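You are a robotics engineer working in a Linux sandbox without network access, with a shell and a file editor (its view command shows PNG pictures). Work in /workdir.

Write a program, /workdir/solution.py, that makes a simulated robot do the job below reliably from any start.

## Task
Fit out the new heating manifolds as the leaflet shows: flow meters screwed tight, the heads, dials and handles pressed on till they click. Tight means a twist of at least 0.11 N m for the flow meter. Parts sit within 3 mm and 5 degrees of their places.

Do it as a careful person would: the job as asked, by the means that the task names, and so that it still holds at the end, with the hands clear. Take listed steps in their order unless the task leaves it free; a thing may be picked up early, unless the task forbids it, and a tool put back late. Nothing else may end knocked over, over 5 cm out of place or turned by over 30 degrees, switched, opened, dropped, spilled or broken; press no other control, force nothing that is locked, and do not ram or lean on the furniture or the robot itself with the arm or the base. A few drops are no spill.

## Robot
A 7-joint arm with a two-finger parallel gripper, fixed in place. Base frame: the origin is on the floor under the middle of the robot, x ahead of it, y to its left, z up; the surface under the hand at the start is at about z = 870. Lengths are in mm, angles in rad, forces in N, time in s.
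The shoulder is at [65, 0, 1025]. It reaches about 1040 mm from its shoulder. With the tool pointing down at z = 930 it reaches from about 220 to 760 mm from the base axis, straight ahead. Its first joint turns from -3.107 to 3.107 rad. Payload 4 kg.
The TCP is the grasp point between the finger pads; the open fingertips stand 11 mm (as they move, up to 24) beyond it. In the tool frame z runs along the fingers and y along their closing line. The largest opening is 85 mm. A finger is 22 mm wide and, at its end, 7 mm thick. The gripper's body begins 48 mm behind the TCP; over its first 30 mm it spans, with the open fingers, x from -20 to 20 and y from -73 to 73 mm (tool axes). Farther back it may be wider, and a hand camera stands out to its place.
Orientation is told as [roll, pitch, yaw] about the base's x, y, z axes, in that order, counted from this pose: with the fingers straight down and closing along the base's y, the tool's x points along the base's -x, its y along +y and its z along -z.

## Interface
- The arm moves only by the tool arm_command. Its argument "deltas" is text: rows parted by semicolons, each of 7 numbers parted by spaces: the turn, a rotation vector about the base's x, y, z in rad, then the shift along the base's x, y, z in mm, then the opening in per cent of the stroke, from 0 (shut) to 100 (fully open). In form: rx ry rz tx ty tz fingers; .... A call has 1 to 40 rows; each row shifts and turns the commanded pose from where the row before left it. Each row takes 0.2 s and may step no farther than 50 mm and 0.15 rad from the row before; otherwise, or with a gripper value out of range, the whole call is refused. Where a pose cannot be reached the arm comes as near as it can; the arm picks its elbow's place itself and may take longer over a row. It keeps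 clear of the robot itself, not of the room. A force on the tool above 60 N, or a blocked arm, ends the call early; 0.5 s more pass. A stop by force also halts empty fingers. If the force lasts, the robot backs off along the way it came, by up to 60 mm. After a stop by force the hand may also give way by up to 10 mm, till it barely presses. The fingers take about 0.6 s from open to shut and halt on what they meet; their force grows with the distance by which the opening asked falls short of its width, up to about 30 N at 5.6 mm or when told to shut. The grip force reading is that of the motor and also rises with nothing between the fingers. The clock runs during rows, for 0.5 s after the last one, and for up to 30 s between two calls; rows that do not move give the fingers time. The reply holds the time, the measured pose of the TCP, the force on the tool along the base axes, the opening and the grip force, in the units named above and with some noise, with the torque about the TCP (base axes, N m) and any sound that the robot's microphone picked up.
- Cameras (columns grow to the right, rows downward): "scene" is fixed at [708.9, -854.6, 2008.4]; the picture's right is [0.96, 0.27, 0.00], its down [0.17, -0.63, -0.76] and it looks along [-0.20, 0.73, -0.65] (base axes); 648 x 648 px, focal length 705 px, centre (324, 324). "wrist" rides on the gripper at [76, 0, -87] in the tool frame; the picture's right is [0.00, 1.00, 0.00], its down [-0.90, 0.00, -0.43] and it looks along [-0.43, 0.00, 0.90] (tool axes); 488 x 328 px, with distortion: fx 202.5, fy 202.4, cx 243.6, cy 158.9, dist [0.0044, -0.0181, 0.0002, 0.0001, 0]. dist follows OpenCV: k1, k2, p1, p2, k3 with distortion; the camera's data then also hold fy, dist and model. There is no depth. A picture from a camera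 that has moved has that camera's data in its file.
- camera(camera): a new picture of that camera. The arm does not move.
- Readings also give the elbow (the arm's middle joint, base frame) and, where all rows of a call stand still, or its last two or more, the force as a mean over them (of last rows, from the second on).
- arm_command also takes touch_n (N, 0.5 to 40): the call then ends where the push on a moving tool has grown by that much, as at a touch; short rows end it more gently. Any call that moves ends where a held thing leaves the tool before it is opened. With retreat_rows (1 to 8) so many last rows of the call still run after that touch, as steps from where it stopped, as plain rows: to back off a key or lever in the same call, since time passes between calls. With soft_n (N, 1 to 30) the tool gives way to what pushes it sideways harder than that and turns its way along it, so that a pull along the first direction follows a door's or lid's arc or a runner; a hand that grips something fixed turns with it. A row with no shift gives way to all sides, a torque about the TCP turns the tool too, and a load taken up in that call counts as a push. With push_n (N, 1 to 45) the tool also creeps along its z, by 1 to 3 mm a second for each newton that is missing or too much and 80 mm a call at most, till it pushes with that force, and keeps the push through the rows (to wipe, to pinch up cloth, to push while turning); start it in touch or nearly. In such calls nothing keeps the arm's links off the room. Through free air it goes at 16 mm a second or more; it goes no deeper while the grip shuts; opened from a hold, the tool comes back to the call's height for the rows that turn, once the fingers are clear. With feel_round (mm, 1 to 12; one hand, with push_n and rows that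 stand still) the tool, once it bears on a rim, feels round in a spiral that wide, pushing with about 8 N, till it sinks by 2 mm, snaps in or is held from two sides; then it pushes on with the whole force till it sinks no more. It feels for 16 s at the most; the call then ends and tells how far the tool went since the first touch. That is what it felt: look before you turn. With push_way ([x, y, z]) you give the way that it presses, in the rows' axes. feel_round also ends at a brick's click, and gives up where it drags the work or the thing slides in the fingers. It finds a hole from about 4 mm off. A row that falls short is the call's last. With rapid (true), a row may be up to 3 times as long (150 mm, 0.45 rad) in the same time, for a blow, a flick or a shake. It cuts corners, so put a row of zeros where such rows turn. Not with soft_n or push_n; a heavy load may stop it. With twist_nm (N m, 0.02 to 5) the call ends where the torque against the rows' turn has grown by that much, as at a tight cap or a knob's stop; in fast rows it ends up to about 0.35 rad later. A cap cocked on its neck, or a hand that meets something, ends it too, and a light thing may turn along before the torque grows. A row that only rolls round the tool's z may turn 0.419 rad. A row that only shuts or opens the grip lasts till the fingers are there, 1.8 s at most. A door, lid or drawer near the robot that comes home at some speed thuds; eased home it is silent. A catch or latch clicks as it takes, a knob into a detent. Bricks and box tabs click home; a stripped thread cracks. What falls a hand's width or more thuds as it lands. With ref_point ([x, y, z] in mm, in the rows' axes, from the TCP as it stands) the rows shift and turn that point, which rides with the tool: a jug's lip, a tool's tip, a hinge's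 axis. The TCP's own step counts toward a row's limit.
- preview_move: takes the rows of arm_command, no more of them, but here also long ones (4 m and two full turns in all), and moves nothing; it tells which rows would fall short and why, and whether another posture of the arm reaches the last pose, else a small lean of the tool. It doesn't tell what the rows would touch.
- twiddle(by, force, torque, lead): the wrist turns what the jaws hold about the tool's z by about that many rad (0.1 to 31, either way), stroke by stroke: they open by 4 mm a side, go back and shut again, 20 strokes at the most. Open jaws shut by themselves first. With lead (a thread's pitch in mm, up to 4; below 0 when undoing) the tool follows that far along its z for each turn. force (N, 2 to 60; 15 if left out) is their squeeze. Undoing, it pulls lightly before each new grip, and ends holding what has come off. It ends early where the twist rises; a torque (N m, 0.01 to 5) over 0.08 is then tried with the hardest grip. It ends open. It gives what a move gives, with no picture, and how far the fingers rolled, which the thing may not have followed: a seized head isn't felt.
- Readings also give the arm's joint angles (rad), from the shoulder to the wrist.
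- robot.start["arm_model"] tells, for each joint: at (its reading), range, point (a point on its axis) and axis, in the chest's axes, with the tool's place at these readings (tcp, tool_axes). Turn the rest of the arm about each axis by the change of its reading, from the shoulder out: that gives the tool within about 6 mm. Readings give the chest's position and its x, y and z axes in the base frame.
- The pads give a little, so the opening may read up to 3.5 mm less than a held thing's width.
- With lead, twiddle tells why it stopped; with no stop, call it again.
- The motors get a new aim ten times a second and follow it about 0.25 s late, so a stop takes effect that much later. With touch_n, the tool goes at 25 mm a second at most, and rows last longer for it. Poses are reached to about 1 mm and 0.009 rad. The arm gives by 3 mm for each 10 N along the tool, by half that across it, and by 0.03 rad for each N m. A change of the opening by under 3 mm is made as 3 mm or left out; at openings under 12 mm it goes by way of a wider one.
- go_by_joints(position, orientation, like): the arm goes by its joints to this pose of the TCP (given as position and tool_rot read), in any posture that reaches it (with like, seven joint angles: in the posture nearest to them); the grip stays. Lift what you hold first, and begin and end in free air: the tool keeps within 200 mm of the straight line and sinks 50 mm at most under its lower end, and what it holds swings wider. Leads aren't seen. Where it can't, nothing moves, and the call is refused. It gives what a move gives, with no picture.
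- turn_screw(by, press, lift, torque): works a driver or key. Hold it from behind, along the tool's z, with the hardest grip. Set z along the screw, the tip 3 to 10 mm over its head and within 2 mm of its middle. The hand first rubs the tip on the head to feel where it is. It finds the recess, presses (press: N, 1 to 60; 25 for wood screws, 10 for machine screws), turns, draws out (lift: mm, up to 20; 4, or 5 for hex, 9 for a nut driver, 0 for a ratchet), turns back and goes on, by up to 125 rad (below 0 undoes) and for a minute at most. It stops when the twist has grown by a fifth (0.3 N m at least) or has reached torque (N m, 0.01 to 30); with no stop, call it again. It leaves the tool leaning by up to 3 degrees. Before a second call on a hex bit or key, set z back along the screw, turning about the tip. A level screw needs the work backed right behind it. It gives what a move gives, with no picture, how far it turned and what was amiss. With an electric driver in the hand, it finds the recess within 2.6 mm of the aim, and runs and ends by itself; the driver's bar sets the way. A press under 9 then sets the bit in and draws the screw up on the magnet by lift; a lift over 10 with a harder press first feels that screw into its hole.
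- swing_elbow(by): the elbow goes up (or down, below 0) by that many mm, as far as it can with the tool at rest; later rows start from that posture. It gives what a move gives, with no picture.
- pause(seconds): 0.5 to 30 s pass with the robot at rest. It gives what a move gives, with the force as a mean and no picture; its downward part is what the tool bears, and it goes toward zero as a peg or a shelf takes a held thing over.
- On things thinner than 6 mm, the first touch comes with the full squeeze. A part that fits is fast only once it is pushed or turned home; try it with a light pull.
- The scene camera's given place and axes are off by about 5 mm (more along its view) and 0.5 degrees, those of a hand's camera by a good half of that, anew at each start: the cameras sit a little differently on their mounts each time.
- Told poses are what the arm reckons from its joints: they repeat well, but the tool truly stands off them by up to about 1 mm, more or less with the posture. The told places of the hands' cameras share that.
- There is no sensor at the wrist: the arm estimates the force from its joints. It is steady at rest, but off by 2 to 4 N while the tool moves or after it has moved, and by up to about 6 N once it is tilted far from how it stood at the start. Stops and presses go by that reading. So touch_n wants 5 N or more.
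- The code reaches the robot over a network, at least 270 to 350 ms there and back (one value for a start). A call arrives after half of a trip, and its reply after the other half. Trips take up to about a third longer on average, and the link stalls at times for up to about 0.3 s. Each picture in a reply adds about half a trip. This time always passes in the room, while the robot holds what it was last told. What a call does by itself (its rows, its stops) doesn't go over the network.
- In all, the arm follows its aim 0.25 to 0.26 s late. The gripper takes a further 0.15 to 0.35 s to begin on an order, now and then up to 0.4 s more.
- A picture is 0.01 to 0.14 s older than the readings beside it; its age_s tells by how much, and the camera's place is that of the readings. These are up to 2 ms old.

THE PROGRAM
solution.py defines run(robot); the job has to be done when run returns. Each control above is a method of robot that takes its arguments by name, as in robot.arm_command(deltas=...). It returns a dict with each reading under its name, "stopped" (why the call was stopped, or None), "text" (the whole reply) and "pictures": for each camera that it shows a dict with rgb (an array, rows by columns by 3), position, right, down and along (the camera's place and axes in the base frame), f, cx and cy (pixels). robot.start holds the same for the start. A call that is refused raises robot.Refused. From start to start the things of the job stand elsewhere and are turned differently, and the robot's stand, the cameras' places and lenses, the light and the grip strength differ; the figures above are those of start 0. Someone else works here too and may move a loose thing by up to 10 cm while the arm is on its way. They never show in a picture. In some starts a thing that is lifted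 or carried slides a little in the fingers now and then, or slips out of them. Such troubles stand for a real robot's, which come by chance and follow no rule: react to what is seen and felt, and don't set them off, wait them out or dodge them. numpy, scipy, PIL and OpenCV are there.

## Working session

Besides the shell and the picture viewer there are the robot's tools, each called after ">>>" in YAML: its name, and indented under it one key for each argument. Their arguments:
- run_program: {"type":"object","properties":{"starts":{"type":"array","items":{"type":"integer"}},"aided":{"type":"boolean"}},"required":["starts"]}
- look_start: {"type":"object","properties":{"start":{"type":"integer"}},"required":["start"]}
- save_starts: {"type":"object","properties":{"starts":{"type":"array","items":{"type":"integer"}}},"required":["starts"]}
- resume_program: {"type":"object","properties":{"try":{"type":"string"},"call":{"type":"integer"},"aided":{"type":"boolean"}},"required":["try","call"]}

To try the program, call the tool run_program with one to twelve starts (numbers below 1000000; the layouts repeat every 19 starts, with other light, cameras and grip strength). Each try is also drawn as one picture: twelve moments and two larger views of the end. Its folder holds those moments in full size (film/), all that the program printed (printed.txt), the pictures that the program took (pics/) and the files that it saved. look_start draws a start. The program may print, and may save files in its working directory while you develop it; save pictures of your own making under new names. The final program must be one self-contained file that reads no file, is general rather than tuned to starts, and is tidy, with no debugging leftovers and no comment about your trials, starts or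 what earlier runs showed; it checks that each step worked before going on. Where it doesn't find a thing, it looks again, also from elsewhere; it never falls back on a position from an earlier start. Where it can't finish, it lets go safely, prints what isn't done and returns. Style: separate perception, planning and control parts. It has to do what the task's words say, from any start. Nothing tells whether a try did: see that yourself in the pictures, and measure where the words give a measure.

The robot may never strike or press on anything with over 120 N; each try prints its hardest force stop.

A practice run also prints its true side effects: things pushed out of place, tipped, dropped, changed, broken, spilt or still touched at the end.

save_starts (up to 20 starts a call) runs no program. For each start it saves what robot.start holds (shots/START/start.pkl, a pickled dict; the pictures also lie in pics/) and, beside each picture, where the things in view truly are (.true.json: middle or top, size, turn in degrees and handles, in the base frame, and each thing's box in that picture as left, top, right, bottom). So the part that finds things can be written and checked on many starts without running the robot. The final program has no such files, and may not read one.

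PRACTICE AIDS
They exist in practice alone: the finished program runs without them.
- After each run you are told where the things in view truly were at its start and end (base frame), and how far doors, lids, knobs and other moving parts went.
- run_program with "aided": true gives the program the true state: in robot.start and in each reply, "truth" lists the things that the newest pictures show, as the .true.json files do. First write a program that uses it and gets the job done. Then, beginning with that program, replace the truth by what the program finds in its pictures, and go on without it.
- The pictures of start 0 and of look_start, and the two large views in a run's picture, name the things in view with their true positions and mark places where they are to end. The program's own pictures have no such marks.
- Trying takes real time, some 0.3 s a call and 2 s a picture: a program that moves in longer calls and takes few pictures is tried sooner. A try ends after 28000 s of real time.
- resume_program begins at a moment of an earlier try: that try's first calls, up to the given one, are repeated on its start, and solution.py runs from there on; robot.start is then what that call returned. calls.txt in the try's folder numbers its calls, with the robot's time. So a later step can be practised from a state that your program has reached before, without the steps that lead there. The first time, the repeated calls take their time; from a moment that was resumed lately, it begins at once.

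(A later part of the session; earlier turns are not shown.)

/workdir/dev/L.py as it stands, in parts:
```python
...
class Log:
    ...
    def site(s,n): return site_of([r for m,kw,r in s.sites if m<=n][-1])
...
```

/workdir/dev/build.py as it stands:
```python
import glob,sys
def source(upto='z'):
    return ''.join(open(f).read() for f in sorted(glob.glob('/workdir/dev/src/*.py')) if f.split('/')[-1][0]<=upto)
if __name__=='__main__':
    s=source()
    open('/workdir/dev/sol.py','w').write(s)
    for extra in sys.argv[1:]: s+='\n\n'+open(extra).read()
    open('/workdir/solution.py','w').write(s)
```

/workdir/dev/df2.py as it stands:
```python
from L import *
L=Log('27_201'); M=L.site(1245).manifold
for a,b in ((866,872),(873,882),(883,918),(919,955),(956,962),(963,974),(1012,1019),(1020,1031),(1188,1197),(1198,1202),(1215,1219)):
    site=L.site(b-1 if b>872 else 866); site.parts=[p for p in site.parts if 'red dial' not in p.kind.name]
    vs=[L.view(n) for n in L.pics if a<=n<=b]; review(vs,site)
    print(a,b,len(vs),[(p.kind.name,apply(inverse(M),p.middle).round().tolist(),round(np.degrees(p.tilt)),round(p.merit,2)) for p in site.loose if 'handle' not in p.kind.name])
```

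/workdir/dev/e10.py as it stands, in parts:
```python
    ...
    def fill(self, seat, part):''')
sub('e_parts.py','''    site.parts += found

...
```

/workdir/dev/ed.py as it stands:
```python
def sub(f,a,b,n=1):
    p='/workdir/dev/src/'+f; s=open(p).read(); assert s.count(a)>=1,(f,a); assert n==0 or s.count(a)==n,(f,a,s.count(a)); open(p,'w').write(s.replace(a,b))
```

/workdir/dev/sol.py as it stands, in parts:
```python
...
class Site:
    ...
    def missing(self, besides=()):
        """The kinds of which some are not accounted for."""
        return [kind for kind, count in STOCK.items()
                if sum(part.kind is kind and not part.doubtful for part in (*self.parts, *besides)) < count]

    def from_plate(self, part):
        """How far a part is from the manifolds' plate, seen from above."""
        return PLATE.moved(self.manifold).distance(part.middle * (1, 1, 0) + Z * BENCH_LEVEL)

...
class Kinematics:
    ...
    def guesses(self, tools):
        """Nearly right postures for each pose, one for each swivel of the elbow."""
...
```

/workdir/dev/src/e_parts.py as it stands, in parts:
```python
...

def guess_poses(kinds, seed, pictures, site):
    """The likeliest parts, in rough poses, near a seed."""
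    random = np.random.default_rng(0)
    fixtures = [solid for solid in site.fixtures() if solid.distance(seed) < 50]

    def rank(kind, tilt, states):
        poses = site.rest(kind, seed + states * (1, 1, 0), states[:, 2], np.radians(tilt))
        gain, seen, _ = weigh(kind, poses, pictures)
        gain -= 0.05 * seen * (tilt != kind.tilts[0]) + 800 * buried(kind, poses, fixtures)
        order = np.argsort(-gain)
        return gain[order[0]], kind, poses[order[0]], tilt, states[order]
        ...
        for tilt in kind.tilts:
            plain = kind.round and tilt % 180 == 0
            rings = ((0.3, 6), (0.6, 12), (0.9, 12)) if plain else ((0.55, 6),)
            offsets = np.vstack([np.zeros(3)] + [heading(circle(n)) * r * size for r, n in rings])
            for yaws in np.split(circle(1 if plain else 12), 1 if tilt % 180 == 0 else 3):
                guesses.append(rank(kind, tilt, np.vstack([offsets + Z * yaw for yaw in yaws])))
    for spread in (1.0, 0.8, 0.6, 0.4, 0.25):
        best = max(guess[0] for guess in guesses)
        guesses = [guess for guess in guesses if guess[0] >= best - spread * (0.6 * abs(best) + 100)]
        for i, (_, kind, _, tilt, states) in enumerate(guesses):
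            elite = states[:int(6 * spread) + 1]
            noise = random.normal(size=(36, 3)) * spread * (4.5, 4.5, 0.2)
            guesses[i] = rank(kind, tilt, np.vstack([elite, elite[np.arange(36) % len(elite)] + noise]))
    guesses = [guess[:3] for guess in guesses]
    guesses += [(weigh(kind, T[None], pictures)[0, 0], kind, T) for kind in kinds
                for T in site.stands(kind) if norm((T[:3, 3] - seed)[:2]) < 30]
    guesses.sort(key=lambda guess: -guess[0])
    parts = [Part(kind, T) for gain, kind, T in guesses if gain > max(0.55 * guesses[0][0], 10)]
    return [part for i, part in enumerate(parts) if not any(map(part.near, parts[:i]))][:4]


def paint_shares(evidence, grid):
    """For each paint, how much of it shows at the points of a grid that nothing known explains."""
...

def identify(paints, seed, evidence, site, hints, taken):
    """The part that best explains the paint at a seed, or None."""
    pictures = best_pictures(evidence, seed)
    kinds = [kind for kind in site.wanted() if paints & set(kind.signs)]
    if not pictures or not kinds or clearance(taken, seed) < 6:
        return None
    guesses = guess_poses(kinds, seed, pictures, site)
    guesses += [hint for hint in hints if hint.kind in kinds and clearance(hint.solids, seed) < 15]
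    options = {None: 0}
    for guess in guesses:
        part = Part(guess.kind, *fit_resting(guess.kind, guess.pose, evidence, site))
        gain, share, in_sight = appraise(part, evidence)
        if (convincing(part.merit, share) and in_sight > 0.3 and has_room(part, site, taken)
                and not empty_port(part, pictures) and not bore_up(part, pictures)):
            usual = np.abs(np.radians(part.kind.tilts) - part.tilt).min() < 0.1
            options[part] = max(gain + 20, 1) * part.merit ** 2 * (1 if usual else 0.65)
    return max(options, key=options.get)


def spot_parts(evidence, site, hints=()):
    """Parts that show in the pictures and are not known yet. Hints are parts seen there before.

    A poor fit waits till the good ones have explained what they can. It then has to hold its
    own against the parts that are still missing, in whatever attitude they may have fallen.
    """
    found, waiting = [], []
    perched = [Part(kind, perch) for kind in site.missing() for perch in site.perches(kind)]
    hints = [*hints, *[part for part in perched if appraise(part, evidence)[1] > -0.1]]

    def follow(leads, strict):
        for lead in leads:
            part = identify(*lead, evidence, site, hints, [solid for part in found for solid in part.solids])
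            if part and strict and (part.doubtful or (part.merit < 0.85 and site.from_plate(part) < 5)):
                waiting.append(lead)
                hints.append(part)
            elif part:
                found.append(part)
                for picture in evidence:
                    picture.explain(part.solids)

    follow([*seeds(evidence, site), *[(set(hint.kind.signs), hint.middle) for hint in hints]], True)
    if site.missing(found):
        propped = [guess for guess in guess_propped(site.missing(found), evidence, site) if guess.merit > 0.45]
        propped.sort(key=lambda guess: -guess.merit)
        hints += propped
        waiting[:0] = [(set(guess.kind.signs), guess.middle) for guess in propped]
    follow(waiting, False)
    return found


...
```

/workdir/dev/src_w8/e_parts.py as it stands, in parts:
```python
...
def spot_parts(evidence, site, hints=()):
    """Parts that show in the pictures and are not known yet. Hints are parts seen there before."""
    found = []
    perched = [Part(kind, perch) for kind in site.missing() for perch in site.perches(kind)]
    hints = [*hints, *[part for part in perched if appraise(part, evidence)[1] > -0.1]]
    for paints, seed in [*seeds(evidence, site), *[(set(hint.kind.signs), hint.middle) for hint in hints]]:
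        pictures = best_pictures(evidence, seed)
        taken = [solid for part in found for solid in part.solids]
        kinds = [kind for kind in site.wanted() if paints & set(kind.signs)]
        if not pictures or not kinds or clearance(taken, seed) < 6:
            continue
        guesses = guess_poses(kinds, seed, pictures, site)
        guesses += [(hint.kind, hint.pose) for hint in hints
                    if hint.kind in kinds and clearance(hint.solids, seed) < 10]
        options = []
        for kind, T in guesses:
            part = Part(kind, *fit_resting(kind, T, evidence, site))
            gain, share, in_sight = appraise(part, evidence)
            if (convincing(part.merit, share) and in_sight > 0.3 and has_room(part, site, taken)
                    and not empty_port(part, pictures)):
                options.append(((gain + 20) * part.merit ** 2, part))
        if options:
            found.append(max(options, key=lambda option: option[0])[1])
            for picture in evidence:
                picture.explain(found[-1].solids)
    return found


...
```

```bash
cd /workdir/dev; export OMP_NUM_THREADS=1; python - <<'E'
from ed import sub
sub('e_parts.py', '''def guess_poses(kinds, seed, pictures, site):
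    """The likeliest parts, in rough poses, near a seed."""
''', '''def guess_poses(kinds, seed, pictures, site, breadth):
    """The likeliest parts, in rough poses, near a seed. With more breadth, less likely ones too."""
''')
sub('e_parts.py', "guess[0] >= best - spread * (0.6 * abs(best) + 100)]", "guess[0] >= best - breadth * spread * (0.6 * abs(best) + 100)]")
sub('e_parts.py', "if gain > max(0.55 * guesses[0][0], 10)]", "if gain > max(0.55 / breadth * guesses[0][0], 10)]")
sub('e_parts.py', """    return [part for i, part in enumerate(parts) if not any(map(part.near, parts[:i]))][:4]


def paint_shares""", """    return [part for i, part in enumerate(parts) if not any(map(part.near, parts[:i]))][:4 * breadth]


def paint_shares""")
sub('e_parts.py', "def identify(paints, seed, evidence, site, hints, taken):", "def identify(paints, seed, evidence, site, hints, taken, breadth):")
sub('e_parts.py', "guess_poses(kinds, seed, pictures, site)\n", "guess_poses(kinds, seed, pictures, site, breadth)\n")
sub('e_parts.py', """    found, waiting = [], []
""", """    found, waiting, unexplained = [], [], []
""")
sub('e_parts.py', """            part = identify(*lead, evidence, site, hints, [solid for part in found for solid in part.solids])
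            if part and strict and (part.doubtful or (part.merit < 0.85 and site.from_plate(part) < 5)):
                waiting.append(lead)
                hints.append(part)
            elif part:
""", """            taken = [solid for part in found for solid in part.solids]
            part = identify(*lead, evidence, site, hints, taken, 1 if strict else 3)
            if part is None:
                unexplained.append(lead)
            elif strict and (part.doubtful or (part.merit < 0.85 and site.from_plate(part) < 5)):
                waiting.append(lead)
                hints.append(part)
            else:
""")
sub('e_parts.py', """        waiting[:0] = [(set(guess.kind.signs), guess.middle) for guess in propped]
""", """        waiting[:0] = [(set(guess.kind.signs), guess.middle) for guess in propped]
        colours = {kind.signs[0] for kind in site.missing(found)}
        waiting += [(paints, seed) for paints, seed in unexplained if paints & colours]
""")
E
python build.py; time python df2.py; python t6.py > t6_after2.txt; diff t6_after.txt t6_after2.txt | grep '^>' | cut -c1-150
```

```text
866 872 2 []
873 882 4 [('red dial', [107.0, 188.0, 19.0], 46, np.float64(0.64))]
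883 918 14 [('red dial', [107.0, 188.0, 19.0], 46, np.float64(0.7))]
919 955 14 [('red dial', [107.0, 188.0, 19.0], 46, np.float64(0.68))]
956 962 2 [('red dial', [107.0, 188.0, 19.0], 46, np.float64(0.78))]
963 974 4 [('red dial', [107.0, 188.0, 19.0], 46, np.float64(0.65))]
1012 1019 2 [('red dial', [107.0, 188.0, 19.0], 46, np.float64(0.84))]
1020 1031 4 [('red dial', [107.0, 188.0, 19.0], 46, np.float64(0.66))]
1188 1197 4 [('red dial', [107.0, 188.0, 19.0], 46, np.float64(0.69))]
1198 1202 2 [('red dial', [107.0, 188.0, 19.0], 46, np.float64(0.71))]
1215 1219 2 [('red dial', [107.0, 188.0, 19.0], 46, np.float64(0.75))]
> 021_42 med 1.3 minmerit 0.62 
real	0m15.887s
user	0m15.215s
sys	0m0.650s
```

```bash
cd /workdir/dev; python build.py rec.py
```

```text
(no output)
```

>>> run_program:
  starts: [208,209,210,211,212,213,214,221]

```text
start 208: the program ran to its end; ended at 2177 s after 817 calls; force stops 0; side effects: none; picture: runs/028_start208/film.png
truly, at the start (base frame, mm): valve insert middle [284.0, 83.0, 888.0], turned -154.0 degrees; valve insert middle [428.0, 148.0, 888.0], turned -149.0 degrees; valve insert middle [585.0, -12.0, 888.0], turned -170.0 degrees; valve insert middle [284.0, 141.0, 888.0], turned 101.0 degrees; flow meter middle [520.0, -9.0, 883.0], turned 30.0 degrees; valve head middle [258.0, -53.0, 890.0], turned 174.0 degrees; flow meter middle [504.0, 299.0, 883.0], turned 42.0 degrees; valve head middle [343.0, -510.0, 890.0], turned 168.0 degrees; flow meter middle [483.0, -83.0, 883.0], turned -22.0 degrees; valve head middle [555.0, -245.0, 890.0], turned -92.0 degrees; flow meter middle [500.0, 48.0, 883.0], turned 96.0 degrees; valve head middle [386.0, -610.0, 890.0], turned 7.0 degrees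; dial thermometer middle [332.0, 460.0, 886.0], turned 72.0 degrees; wing handle middle [611.0, -381.0, 878.0], turned -113.0 degrees; dial thermometer middle [437.0, 416.0, 887.0], turned 80.0 degrees; wing handle middle [422.0, -359.0, 878.0], turned 121.0 degrees
truly, at the end (base frame, mm): flow meter middle [342.0, -85.0, 967.0], turned 93.0 degrees; valve head middle [426.0, -60.0, 964.0], turned 58.0 degrees; flow meter middle [342.0, -185.0, 967.0], turned -120.0 degrees; valve head middle [426.0, -160.0, 964.0], turned -157.0 degrees; flow meter middle [342.0, -135.0, 967.0], turned -7.0 degrees; valve head middle [426.0, -110.0, 964.0], turned -123.0 degrees; flow meter middle [342.0, -35.0, 967.0], turned -114.0 degrees; valve head middle [426.0, -210.0, 964.0], turned 35.0 degrees; dial thermometer middle [342.0, 23.0, 946.0], turned -131.0 degrees; wing handle middle [342.0, 88.0, 950.0], turned 90.0 degrees; dial thermometer middle [426.0, 23.0, 946.0], turned 144.0 degrees; wing handle middle [426.0, 88.0, 950.0], turned 90.0 degrees; brackets drawer middle [746.0, 4.0, 1063.0], slid to 0.0 (shut 0.0, open 160.0); dowels drawer middle [746.0, 4.0, 1145.0], slid to 0.0 (shut 0.0, open 160.0); nickel bars drawer middle [746.0, 181.0, 1063.0], slid to 0.0 (shut 0.0, open 160.0); brass pulls drawer middle [746.0, 181.0, 1145.0], slid to 0.0 (shut 0.0, open 160.0)
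truly, parts that move: brackets drawer slides from 0 (shut) to 160 (open) mm: 0 at the start, 0 to 0 on the way, 0 at the end; dowels drawer slides from 0 (shut) to 160 (open) mm: 0 at the start, 0 to 0 on the way, 0 at the end; nickel bars drawer slides from 0 (shut) to 160 (open) mm: 0 at the start, 0 to 0 on the way, 0 at the end; brass pulls drawer slides from 0 (shut) to 160 (open) mm: 0 at the start, 0 to 0 on the way, 0 at the end
All parts are fitted.

start 209: the program ran to its end; ended at 2430 s after 922 calls; force stops 0; side effects: none; picture: runs/028_start209/film.png
truly, at the start (base frame, mm): valve insert middle [292.0, 478.0, 888.0], turned 49.0 degrees; valve insert middle [146.0, 354.0, 888.0], turned -173.0 degrees; valve insert middle [-51.0, 535.0, 888.0], turned -155.0 degrees; valve insert middle [-30.0, 510.0, 881.0], turned 36.0 degrees; flow meter middle [238.0, 302.0, 895.0], turned 149.0 degrees; valve head middle [629.0, -11.0, 890.0], turned 9.0 degrees; flow meter middle [190.0, 396.0, 883.0], turned 149.0 degrees; valve head middle [600.0, 171.0, 890.0], turned 51.0 degrees; flow meter middle [226.0, 505.0, 883.0], turned 142.0 degrees; valve head middle [680.0, 77.0, 890.0], turned 174.0 degrees; flow meter middle [332.0, 425.0, 883.0], turned 19.0 degrees; valve head middle [511.0, 326.0, 890.0], turned -133.0 degrees; dial thermometer middle [11.0, 589.0, 886.0], turned -47.0 degrees; wing handle middle [703.0, -171.0, 878.0], turned 109.0 degrees; dial thermometer middle [102.0, 582.0, 886.0], turned -70.0 degrees; wing handle middle [786.0, 69.0, 878.0], turned -126.0 degrees
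truly, at the end (base frame, mm): flow meter middle [302.0, 182.0, 967.0], turned -168.0 degrees; valve head middle [450.0, 153.0, 964.0], turned -69.0 degrees; flow meter middle [373.0, 111.0, 967.0], turned 65.0 degrees; valve head middle [344.0, 259.0, 964.0], turned 144.0 degrees; flow meter middle [267.0, 217.0, 967.0], turned 71.0 degrees; valve head middle [414.0, 188.0, 964.0], turned -168.0 degrees; flow meter middle [337.0, 146.0, 967.0], turned 100.0 degrees; valve head middle [379.0, 224.0, 964.0], turned -46.0 degrees; dial thermometer middle [226.0, 258.0, 946.0], turned -166.0 degrees; wing handle middle [180.0, 304.0, 950.0], turned 135.0 degrees; dial thermometer middle [285.0, 318.0, 946.0], turned 165.0 degrees; wing handle middle [239.0, 363.0, 950.0], turned -45.0 degrees; beech dowel middle [532.0, 502.0, 1133.0], turned -49.0 degrees; brackets drawer middle [524.0, 530.0, 1063.0], slid to 0.0 (shut 0.0, open 160.0); dowels drawer middle [524.0, 530.0, 1145.0], slid to 0.0 (shut 0.0, open 160.0); nickel bars drawer middle [399.0, 655.0, 1063.0], slid to 0.0 (shut 0.0, open 160.0)
truly, parts that move: brackets drawer slides from 0 (shut) to 160 (open) mm: 0 at the start, 0 to 0 on the way, 0 at the end; dowels drawer slides from 0 (shut) to 160 (open) mm: 0 at the start, 0 to 0 on the way, 0 at the end; nickel bars drawer slides from 0 (shut) to 160 (open) mm: 0 at the start, 0 to 0 on the way, 0 at the end
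All parts are fitted.

start 210: the program ran to its end; ended at 2763 s after 1089 calls; force stops 0; side effects: none; picture: runs/028_start210/film.png
truly, at the start (base frame, mm): valve insert middle [430.0, 189.0, 888.0], turned 83.0 degrees; valve insert middle [653.0, -65.0, 888.0], turned -166.0 degrees; valve insert middle [425.0, -41.0, 888.0], turned 156.0 degrees; valve insert middle [508.0, 364.0, 888.0], turned -81.0 degrees; flow meter middle [689.0, 103.0, 883.0], turned 162.0 degrees; valve head middle [598.0, -433.0, 890.0], turned -116.0 degrees; flow meter middle [643.0, 231.0, 883.0], turned -140.0 degrees; valve head middle [474.0, -605.0, 890.0], turned -48.0 degrees; flow meter middle [620.0, 95.0, 883.0], turned 82.0 degrees; valve head middle [464.0, -364.0, 890.0], turned 149.0 degrees; flow meter middle [652.0, 185.0, 883.0], turned 159.0 degrees; valve head middle [510.0, -506.0, 890.0], turned -88.0 degrees; dial thermometer middle [574.0, 306.0, 894.0], turned -128.0 degrees; wing handle middle [709.0, -486.0, 878.0], turned 141.0 degrees; dial thermometer middle [533.0, 60.0, 898.0], turned 160.0 degrees; wing handle middle [602.0, -673.0, 878.0], turned 124.0 degrees
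truly, at the end (base frame, mm): flow meter middle [492.0, -235.0, 967.0], turned 21.0 degrees; valve head middle [576.0, -260.0, 964.0], turned 102.0 degrees; flow meter middle [492.0, -85.0, 967.0], turned 152.0 degrees; valve head middle [576.0, -160.0, 964.0], turned 136.0 degrees; flow meter middle [492.0, -185.0, 967.0], turned -16.0 degrees; valve head middle [576.0, -110.0, 964.0], turned 125.0 degrees; flow meter middle [492.0, -135.0, 967.0], turned 12.0 degrees; valve head middle [576.0, -210.0, 963.0], turned -133.0 degrees; dial thermometer middle [492.0, -27.0, 946.0], turned 4.0 degrees; wing handle middle [492.0, 38.0, 950.0], turned 91.0 degrees; dial thermometer middle [576.0, -27.0, 946.0], turned 104.0 degrees; wing handle middle [576.0, 38.0, 950.0], turned -90.0 degrees; brackets drawer middle [896.0, -46.0, 1063.0], slid to 0.0 (shut 0.0, open 160.0); dowels drawer middle [896.0, -46.0, 1145.0], slid to 0.0 (shut 0.0, open 160.0); coach screws drawer middle [896.0, -46.0, 981.0], slid to 0.0 (shut 0.0, open 160.0); nickel bars drawer middle [896.0, 131.0, 1063.0], slid to 0.0 (shut 0.0, open 160.0)
truly, parts that move: brackets drawer slides from 0 (shut) to 160 (open) mm: 0 at the start, 0 to 0 on the way, 0 at the end; dowels drawer slides from 0 (shut) to 160 (open) mm: 0 at the start, 0 to 0 on the way, 0 at the end; coach screws drawer slides from 0 (shut) to 160 (open) mm: 0 at the start, 0 to 0 on the way, 0 at the end; nickel bars drawer slides from 0 (shut) to 160 (open) mm: 0 at the start, 0 to 0 on the way, 0 at the end
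All parts are fitted.

start 211: the program ran to its end; ended at 2442 s after 951 calls; force stops 0; side effects: none; picture: runs/028_start211/film.png
truly, at the start (base frame, mm): valve insert middle [553.0, 337.0, 888.0], turned -16.0 degrees; valve insert middle [360.0, 452.0, 888.0], turned 124.0 degrees; valve insert middle [278.0, 203.0, 888.0], turned -101.0 degrees; valve insert middle [611.0, 293.0, 888.0], turned 103.0 degrees; flow meter middle [392.0, 73.0, 915.0], turned -1.0 degrees; valve head middle [482.0, -338.0, 890.0], turned 113.0 degrees; flow meter middle [524.0, 225.0, 883.0], turned 16.0 degrees; valve head middle [387.0, -437.0, 890.0], turned -99.0 degrees; flow meter middle [546.0, 30.0, 883.0], turned -74.0 degrees; valve head middle [313.0, -479.0, 890.0], turned -158.0 degrees; flow meter middle [271.0, 353.0, 883.0], turned 101.0 degrees; valve head middle [351.0, -266.0, 890.0], turned -161.0 degrees; dial thermometer middle [423.0, 460.0, 886.0], turned -2.0 degrees; wing handle middle [609.0, -545.0, 878.0], turned -14.0 degrees; dial thermometer middle [299.0, 473.0, 886.0], turned 150.0 degrees; wing handle middle [408.0, -588.0, 878.0], turned 157.0 degrees
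truly, at the end (base frame, mm): flow meter middle [342.0, 15.0, 967.0], turned -79.0 degrees; valve head middle [426.0, -110.0, 964.0], turned 94.0 degrees; flow meter middle [342.0, -35.0, 967.0], turned 62.0 degrees; valve head middle [426.0, -60.0, 964.0], turned -105.0 degrees; flow meter middle [342.0, -85.0, 967.0], turned -164.0 degrees; valve head middle [426.0, -160.0, 964.0], turned -36.0 degrees; flow meter middle [342.0, -135.0, 967.0], turned 147.0 degrees; valve head middle [426.0, -10.0, 964.0], turned -161.0 degrees; dial thermometer middle [342.0, 73.0, 946.0], turned -40.0 degrees; wing handle middle [342.0, 138.0, 950.0], turned -90.0 degrees; dial thermometer middle [426.0, 73.0, 946.0], turned -20.0 degrees; wing handle middle [426.0, 138.0, 950.0], turned -90.0 degrees; nickel bars drawer middle [746.0, 231.0, 1063.0], slid to 0.0 (shut 0.0, open 160.0); brass pulls drawer middle [746.0, 231.0, 1145.0], slid to 0.0 (shut 0.0, open 160.0); brackets drawer middle [746.0, 54.0, 1063.0], slid to 0.0 (shut 0.0, open 160.0); dowels drawer middle [746.0, 54.0, 1145.0], slid to 0.0 (shut 0.0, open 160.0)
truly, parts that move: nickel bars drawer slides from 0 (shut) to 160 (open) mm: 0 at the start, 0 to 0 on the way, 0 at the end; brass pulls drawer slides from 0 (shut) to 160 (open) mm: 0 at the start, 0 to 0 on the way, 0 at the end; brackets drawer slides from 0 (shut) to 160 (open) mm: 0 at the start, 0 to 0 on the way, 0 at the end; dowels drawer slides from 0 (shut) to 160 (open) mm: 0 at the start, 0 to 0 on the way, 0 at the end
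All parts are fitted.

start 212: the program ran to its end; ended at 2522 s after 981 calls; force stops 0; side effects: none; picture: runs/028_start212/film.png
truly, at the start (base frame, mm): valve insert middle [441.0, 460.0, 888.0], turned 117.0 degrees; valve insert middle [630.0, 127.0, 888.0], turned -172.0 degrees; valve insert middle [614.0, 323.0, 888.0], turned -84.0 degrees; valve insert middle [376.0, 468.0, 888.0], turned 128.0 degrees; flow meter middle [529.0, 21.0, 883.0], turned -96.0 degrees; valve head middle [417.0, -406.0, 890.0], turned -81.0 degrees; flow meter middle [569.0, 392.0, 883.0], turned -55.0 degrees; valve head middle [552.0, -248.0, 890.0], turned -112.0 degrees; flow meter middle [536.0, -72.0, 883.0], turned -6.0 degrees; valve head middle [429.0, -536.0, 890.0], turned 92.0 degrees; flow meter middle [598.0, -11.0, 883.0], turned -66.0 degrees; valve head middle [519.0, -377.0, 890.0], turned 32.0 degrees; dial thermometer middle [365.0, 204.0, 883.0], turned 74.0 degrees; dial thermometer middle [593.0, 195.0, 886.0], turned -49.0 degrees; wing handle middle [451.0, -296.0, 878.0], turned 52.0 degrees; brass pulls drawer middle [796.0, 231.0, 1145.0], slid to 0.0 (shut 0.0, open 160.0)
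truly, at the end (base frame, mm): flow meter middle [392.0, 15.0, 967.0], turned -26.0 degrees; valve head middle [476.0, -110.0, 964.0], turned -154.0 degrees; flow meter middle [392.0, -85.0, 967.0], turned 147.0 degrees; valve head middle [476.0, -10.0, 964.0], turned -14.0 degrees; flow meter middle [392.0, -35.0, 967.0], turned -152.0 degrees; valve head middle [476.0, -160.0, 964.0], turned -174.0 degrees; flow meter middle [392.0, -135.0, 967.0], turned 47.0 degrees; valve head middle [476.0, -60.0, 964.0], turned -47.0 degrees; dial thermometer middle [392.0, 73.0, 946.0], turned -90.0 degrees; wing handle middle [392.0, 138.0, 950.0], turned -90.0 degrees; dial thermometer middle [476.0, 73.0, 946.0], turned 43.0 degrees; wing handle middle [476.0, 138.0, 950.0], turned 90.0 degrees; nickel bars drawer middle [796.0, 231.0, 1063.0], slid to 0.0 (shut 0.0, open 160.0); brass pulls drawer middle [796.0, 231.0, 1145.0], slid to 0.0 (shut 0.0, open 160.0); brackets drawer middle [796.0, 54.0, 1063.0], slid to 0.0 (shut 0.0, open 160.0); dowels drawer middle [796.0, 54.0, 1145.0], slid to 0.0 (shut 0.0, open 160.0)
truly, parts that move: brass pulls drawer slides from 0 (shut) to 160 (open) mm: 0 at the start, 0 to 0 on the way, 0 at the end; dowels drawer slides from 0 (shut) to 160 (open) mm: 0 at the start, 0 to 0 on the way, 0 at the end; brackets drawer slides from 0 (shut) to 160 (open) mm: 0 at the start, 0 to 0 on the way, 0 at the end; washers drawer slides from 0 (shut) to 160 (open) mm: 0 at the start, 0 to 0 on the way, 0 at the end; coach screws drawer slides from 0 (shut) to 160 (open) mm: 0 at the start, 0 to 0 on the way, 0 at the end; keys drawer slides from 0 (shut) to 160 (open) mm: -0 at the start, -0 to -0 on the way, -0 at the end; nickel bars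 drawer slides from 0 (shut) to 160 (open) mm: 0 at the start, 0 to 0 on the way, 0 at the end; blocks drawer slides from 0 (shut) to 160 (open) mm: 0 at the start, 0 to 0 on the way, 0 at the end
All parts are fitted.

start 213: the program ran to its end; ended at 2080 s after 783 calls; force stops 0; side effects: none; picture: runs/028_start213/film.png
truly, at the start (base frame, mm): valve insert middle [377.0, 401.0, 888.0], turned 130.0 degrees; valve insert middle [489.0, 464.0, 888.0], turned -137.0 degrees; valve insert middle [382.0, 306.0, 888.0], turned -106.0 degrees; valve insert middle [652.0, 83.0, 888.0], turned 95.0 degrees; flow meter middle [599.0, 284.0, 883.0], turned -118.0 degrees; valve head middle [593.0, -71.0, 890.0], turned -135.0 degrees; flow meter middle [492.0, 93.0, 895.0], turned 93.0 degrees; valve head middle [419.0, -497.0, 890.0], turned 84.0 degrees; flow meter middle [581.0, 386.0, 883.0], turned -85.0 degrees; valve head middle [560.0, -397.0, 890.0], turned -136.0 degrees; flow meter middle [609.0, 235.0, 883.0], turned 65.0 degrees; valve head middle [540.0, -497.0, 890.0], turned -112.0 degrees; dial thermometer middle [388.0, 111.0, 886.0], turned -171.0 degrees; wing handle middle [486.0, -582.0, 878.0], turned 144.0 degrees; dial thermometer middle [420.0, 514.0, 886.0], turned -157.0 degrees; wing handle middle [530.0, -298.0, 878.0], turned 44.0 degrees
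truly, at the end (base frame, mm): flow meter middle [442.0, 15.0, 967.0], turned 76.0 degrees; valve head middle [526.0, -10.0, 964.0], turned 8.0 degrees; flow meter middle [442.0, -135.0, 967.0], turned -91.0 degrees; valve head middle [526.0, -60.0, 964.0], turned -152.0 degrees; flow meter middle [442.0, -85.0, 967.0], turned -162.0 degrees; valve head middle [526.0, -110.0, 964.0], turned 41.0 degrees; flow meter middle [442.0, -35.0, 967.0], turned -122.0 degrees; valve head middle [526.0, -160.0, 964.0], turned 66.0 degrees; dial thermometer middle [442.0, 73.0, 946.0], turned -11.0 degrees; wing handle middle [442.0, 138.0, 950.0], turned 90.0 degrees; dial thermometer middle [526.0, 73.0, 946.0], turned -25.0 degrees; wing handle middle [526.0, 138.0, 950.0], turned 90.0 degrees; brackets drawer middle [846.0, 54.0, 1063.0], slid to 0.0 (shut 0.0, open 160.0); dowels drawer middle [846.0, 54.0, 1145.0], slid to 0.0 (shut 0.0, open 160.0); coach screws drawer middle [846.0, 54.0, 981.0], slid to 0.0 (shut 0.0, open 160.0); nickel bars drawer middle [846.0, 231.0, 1063.0], slid to 0.0 (shut 0.0, open 160.0)
truly, parts that move: brackets drawer slides from 0 (shut) to 160 (open) mm: 0 at the start, 0 to 0 on the way, 0 at the end; dowels drawer slides from 0 (shut) to 160 (open) mm: 0 at the start, 0 to 0 on the way, 0 at the end; coach screws drawer slides from 0 (shut) to 160 (open) mm: 0 at the start, 0 to 0 on the way, 0 at the end; nickel bars drawer slides from 0 (shut) to 160 (open) mm: 0 at the start, 0 to 0 on the way, 0 at the end
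All parts are fitted.

start 214: the program ran to its end; ended at 2276 s after 884 calls; force stops 0; side effects: none; picture: runs/028_start214/film.png
truly, at the start (base frame, mm): valve insert middle [678.0, 156.0, 888.0], turned 159.0 degrees; valve insert middle [529.0, 288.0, 888.0], turned 153.0 degrees; valve insert middle [711.0, 319.0, 888.0], turned -17.0 degrees; valve insert middle [580.0, 305.0, 888.0], turned -31.0 degrees; flow meter middle [377.0, 365.0, 883.0], turned -79.0 degrees; valve head middle [653.0, 49.0, 890.0], turned 169.0 degrees; flow meter middle [375.0, 133.0, 883.0], turned -93.0 degrees; valve head middle [676.0, -172.0, 890.0], turned 87.0 degrees; flow meter middle [489.0, 205.0, 895.0], turned 64.0 degrees; valve head middle [548.0, -230.0, 890.0], turned -77.0 degrees; flow meter middle [618.0, 496.0, 883.0], turned -70.0 degrees; valve head middle [725.0, -291.0, 890.0], turned -1.0 degrees; dial thermometer middle [533.0, 528.0, 890.0], turned 5.0 degrees; wing handle middle [532.0, -363.0, 878.0], turned 48.0 degrees; dial thermometer middle [429.0, 568.0, 886.0], turned 28.0 degrees; wing handle middle [468.0, -275.0, 878.0], turned -33.0 degrees
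truly, at the end (base frame, mm): flow meter middle [442.0, -35.0, 967.0], turned 40.0 degrees; valve head middle [526.0, 90.0, 964.0], turned -31.0 degrees; flow meter middle [442.0, 15.0, 967.0], turned -85.0 degrees; valve head middle [526.0, 40.0, 964.0], turned -45.0 degrees; flow meter middle [442.0, 65.0, 967.0], turned -156.0 degrees; valve head middle [526.0, -10.0, 964.0], turned 44.0 degrees; flow meter middle [442.0, 115.0, 967.0], turned 4.0 degrees; valve head middle [526.0, -60.0, 964.0], turned 168.0 degrees; dial thermometer middle [442.0, 173.0, 946.0], turned -65.0 degrees; wing handle middle [442.0, 238.0, 950.0], turned 90.0 degrees; dial thermometer middle [526.0, 173.0, 946.0], turned 25.0 degrees; wing handle middle [526.0, 238.0, 950.0], turned -90.0 degrees; brackets drawer middle [846.0, 154.0, 1063.0], slid to 0.0 (shut 0.0, open 160.0); dowels drawer middle [846.0, 154.0, 1145.0], slid to 0.0 (shut 0.0, open 160.0); coach screws drawer middle [846.0, 154.0, 981.0], slid to 0.0 (shut 0.0, open 160.0); blocks drawer middle [846.0, 18.0, 1063.0], slid to 0.0 (shut 0.0, open 160.0)
truly, parts that move: brackets drawer slides from 0 (shut) to 160 (open) mm: 0 at the start, 0 to 0 on the way, 0 at the end; dowels drawer slides from 0 (shut) to 160 (open) mm: 0 at the start, 0 to 0 on the way, 0 at the end; coach screws drawer slides from 0 (shut) to 160 (open) mm: 0 at the start, 0 to 0 on the way, 0 at the end; blocks drawer slides from 0 (shut) to 160 (open) mm: 0 at the start, 0 to 0 on the way, 0 at the end
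All parts are fitted.

start 221: the program ran to its end; ended at 2737 s after 1065 calls; force stops 0; side effects: none; picture: runs/028_start221/film.png
truly, at the start (base frame, mm): valve insert middle [516.0, 306.0, 888.0], turned -70.0 degrees; valve insert middle [713.0, 158.0, 888.0], turned -98.0 degrees; valve insert middle [658.0, 351.0, 888.0], turned -139.0 degrees; valve insert middle [640.0, 211.0, 888.0], turned -97.0 degrees; flow meter middle [413.0, 272.0, 895.0], turned -86.0 degrees; valve head middle [508.0, -335.0, 890.0], turned 167.0 degrees; flow meter middle [476.0, 268.0, 895.0], turned -104.0 degrees; valve head middle [649.0, -304.0, 890.0], turned 104.0 degrees; flow meter middle [662.0, 490.0, 883.0], turned -39.0 degrees; valve head middle [429.0, -411.0, 890.0], turned 78.0 degrees; flow meter middle [483.0, 194.0, 895.0], turned 122.0 degrees; valve head middle [659.0, -41.0, 890.0], turned 100.0 degrees; dial thermometer middle [684.0, 434.0, 886.0], turned 93.0 degrees; wing handle middle [663.0, -141.0, 878.0], turned 70.0 degrees; dial thermometer middle [421.0, 568.0, 886.0], turned 77.0 degrees; wing handle middle [583.0, -123.0, 878.0], turned 116.0 degrees
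truly, at the end (base frame, mm): flow meter middle [442.0, 115.0, 967.0], turned 66.0 degrees; valve head middle [526.0, -60.0, 964.0], turned -77.0 degrees; flow meter middle [442.0, -35.0, 967.0], turned -160.0 degrees; valve head middle [526.0, -10.0, 964.0], turned -79.0 degrees; flow meter middle [442.0, 65.0, 967.0], turned 102.0 degrees; valve head middle [526.0, 40.0, 964.0], turned -174.0 degrees; flow meter middle [442.0, 15.0, 967.0], turned 29.0 degrees; valve head middle [526.0, 90.0, 964.0], turned 146.0 degrees; dial thermometer middle [442.0, 173.0, 946.0], turned 39.0 degrees; wing handle middle [442.0, 238.0, 950.0], turned -90.0 degrees; dial thermometer middle [526.0, 173.0, 946.0], turned 34.0 degrees; wing handle middle [526.0, 238.0, 950.0], turned 90.0 degrees; brackets drawer middle [846.0, 154.0, 1063.0], slid to 0.0 (shut 0.0, open 160.0); dowels drawer middle [846.0, 154.0, 1145.0], slid to 0.0 (shut 0.0, open 160.0); coach screws drawer middle [846.0, 154.0, 981.0], slid to 0.0 (shut 0.0, open 160.0); blocks drawer middle [846.0, 18.0, 1063.0], slid to 0.0 (shut 0.0, open 160.0)
truly, parts that move: brackets drawer slides from 0 (shut) to 160 (open) mm: 0 at the start, 0 to 0 on the way, 0 at the end; dowels drawer slides from 0 (shut) to 160 (open) mm: 0 at the start, 0 to 0 on the way, 0 at the end; coach screws drawer slides from 0 (shut) to 160 (open) mm: 0 at the start, 0 to 0 on the way, 0 at the end; blocks drawer slides from 0 (shut) to 160 (open) mm: 0 at the start, 0 to 0 on the way, 0 at the end
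All parts are fitted.
```

```bash
cd /workdir; cp -r dev/src dev/src_w13b; for s in 208 209 210 211 212 213 214 221; do echo == $s; grep -h "TROUBLE\|MOVED\|ROUND\|SEARCH\|NONE\|SHOVE\|SHORT\|NOLOW\|ROUGH\|TRAWL\|NOGRASP\|CRASH\|END\|THUMB\|False" runs/028_start$s/trace.txt | cut -c1-170; done
```

```text
== 208
817 2177s END cpu 77 []
== 209
51 132s plan meter[40,125,14] t98 m0.91  ROUGH1.1 c15.9 w38/54 sl119 lean21 -> flat111 [184, -46] 2.4s
75 185s plan meter[0,13,27] t99 m0.91  ROUGH0.0 c14.2 w67/84 sl92 lean10 -> flat92 [127, -235] 2.1s
922 2430s END cpu 100 []
== 210
329 742s   TROUBLE in advance Slip the part slipped out of the fingers at [73, -404, 81] ['carry', 'ferry']
335 752s   ROUND valve head  head[-28,-301,62] t139 m0.78
347 783s   TROUBLE in advance Trouble the valve head is not where it was at [24, -342, 77] ['take']
367 833s   TROUBLE in advance Slip the part slipped out of the fingers at [134, -200, 88] ['carry', 'ferry']
375 850s   ROUND valve head  head[223,-150,20] t90 m0.98
758 2067s   TROUBLE in advance Slip the part slipped out of the fingers at [139, -100, 73] ['carry', 'ferry']
763 2077s   ROUND blue handle  blue handle[198,-97,12] t180 m0.92
799 2158s   NOLOW
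840 2240s   TROUBLE in advance Trouble the red handle is not where it was at [154, -441, 68] ['take']
845 2248s   ROUND red handle  red handle[178,-361,8] t90 m0.95
911 2385s   TROUBLE in advance Slip the part slipped out of the fingers at [168, -129, 77] ['carry', 'ferry']
917 2396s   ROUND red handle  red handle[240,-92,12] t180 m0.84
919 2400s plan red handle[241,-92,12] t180 m0.76  ROUGH0.2 c13.8 w26/43 sl147 lean33 -> flat170 [184, 60] 1.3s
942 2441s plan red handle[181,60,12] t180 m0.84  ROUGH0.0 c13.1 w16/33 sl169 lean11 -> flat169 [180, 59] 1.3s
966 2486s plan red handle[180,58,12] t180 m0.82  ROUGH0.0 c12.8 w16/33 sl179 lean1 -> flat179 [186, 49] 1.3s
987 2528s plan red handle[186,48,12] t180 m0.93  ROUGH0.0 c12.9 w22/39 sl168 lean12 -> flat168 [180, 58] 1.2s
1023 2621s   inhand MOVED [3.3 0.3 3.7] [ 0. 10.  0.] 
1068 2717s   inhand MOVED [-0.2 -0.   9.3] [-0. -3.  1.] 
1089 2763s END cpu 128 []
== 211
83 197s SEARCH blue dial blue dial[-84,401,23] t0 m0.55
282 660s   TROUBLE in advance Slip the part slipped out of the fingers at [118, -186, 89] ['carry', 'ferry']
289 672s   ROUND valve head  head[97,-409,19] t90 m0.78; head[-75,-553,19] t90 m0.64; head[108,-183,19] t90 m0.98
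348 795s   TROUBLE in advance Slip the part slipped out of the fingers at [76, -426, 93] ['carry', 'ferry']
354 806s   ROUND valve head  head[-75,-553,19] t90 m0.64; head[-88,-407,19] t90 m0.66
618 1644s SEARCH flow meter meter[-112,272,14] t98 m0.76
655 1736s   TROUBLE in advance Trouble the flow meter has twisted in the fingers at [-42, -209, 145] ['carry', 'check_hold']
664 1758s   ROUND flow meter  meter[178,-105,14] t99 m0.91
818 2168s   TROUBLE in advance Slip the part slipped out of the fingers at [138, -129, 71] ['carry', 'ferry']
824 2179s   ROUND blue handle  blue handle[113,-153,7] t90 m0.79
841 2214s   inhand MOVED [-0.3  0.  -3.7] [ 0.  7. -0.] 
898 2324s plan red handle[225,-621,7] t90 m0.89  ROUGH1.7 c14.7 w28/45 sl90 lean37 -> flat90 [47, -434] 1.2s
911 2356s   TROUBLE in advance Slip the part slipped out of the fingers at [66, -430, 83] ['carry', 'ferry']
916 2365s   ROUND red handle  red handle[76,-465,15] t0 m0.75
951 2442s END cpu 102 []
== 212
313 706s   TROUBLE in advance Slip the part slipped out of the fingers at [43, -479, 89] ['carry', 'ferry']
318 715s   ROUND valve head  head[-6,-607,19] t90 m0.73; head[159,-410,19] t90 m0.92
634 1697s   TROUBLE in advance Slip the part slipped out of the fingers at [134, -58, 89] ['carry', 'ferry']
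642 1711s   ROUND flow meter  meter[175,5,14] t98 m0.94
677 1782s   TROUBLE in advance Slip the part slipped out of the fingers at [154, 16, 74] ['take', 'grasp']
683 1792s   ROUND flow meter  meter[106,30,14] t99 m0.93
719 1868s   TROUBLE in advance Slip the part slipped out of the fingers at [161, 14, 60] ['take', 'grasp']
724 1877s   ROUND flow meter  meter[173,-6,14] t98 m0.82
837 2230s   TROUBLE in advance Slip the part slipped out of the fingers at [21, -371, 50] ['take', 'grasp']
842 2239s   ROUND blue handle  blue handle[28,-372,7] t90 m0.91
852 2258s   TROUBLE in advance Slip the part slipped out of the fingers at [31, -375, 69] ['take', 'grasp']
857 2266s   ROUND blue handle  blue handle[26,-371,7] t90 m0.99
981 2522s END cpu 100 []
== 213
783 2080s END cpu 89 []
== 214
53 130s plan meter[1,24,27] t99 m0.85  ROUGH0.6 c14.8 w68/84 sl96 lean8 -> flat96 [191, -249] 2.3s
549 1475s plan meter[-109,201,14] t99 m0.75  ROUGH0.1 c13.9 w68/84 sl98 lean0 -> flat98 [127, -387] 0.9s
582 1544s   NOLOW
884 2276s END cpu 90 []
== 221
55 140s   TROUBLE in advance Trouble the blue handle is not where it was at [110, -291, 68] ['take']
60 150s   ROUND blue handle  blue handle[103,-388,6] t90 m0.91
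67 166s plan meter[4,13,27] t99 m0.86  ROUGH1.0 c17.7 w33/42 sl117 lean19 -> flat98 [141, -88] 1.9s
630 1703s   TROUBLE in advance Slip the part slipped out of the fingers at [134, -101, 76] ['carry', 'ferry']
641 1723s   ROUND flow meter  meter[212,-179,13] t98 m0.91
971 2547s   TROUBLE in advance Slip the part slipped out of the fingers at [126, -259, 72] ['carry', 'ferry']
976 2557s   ROUND red handle  red handle[109,-303,6] t90 m0.88
1042 2689s   THUMB
1065 2737s END cpu 112 []
```

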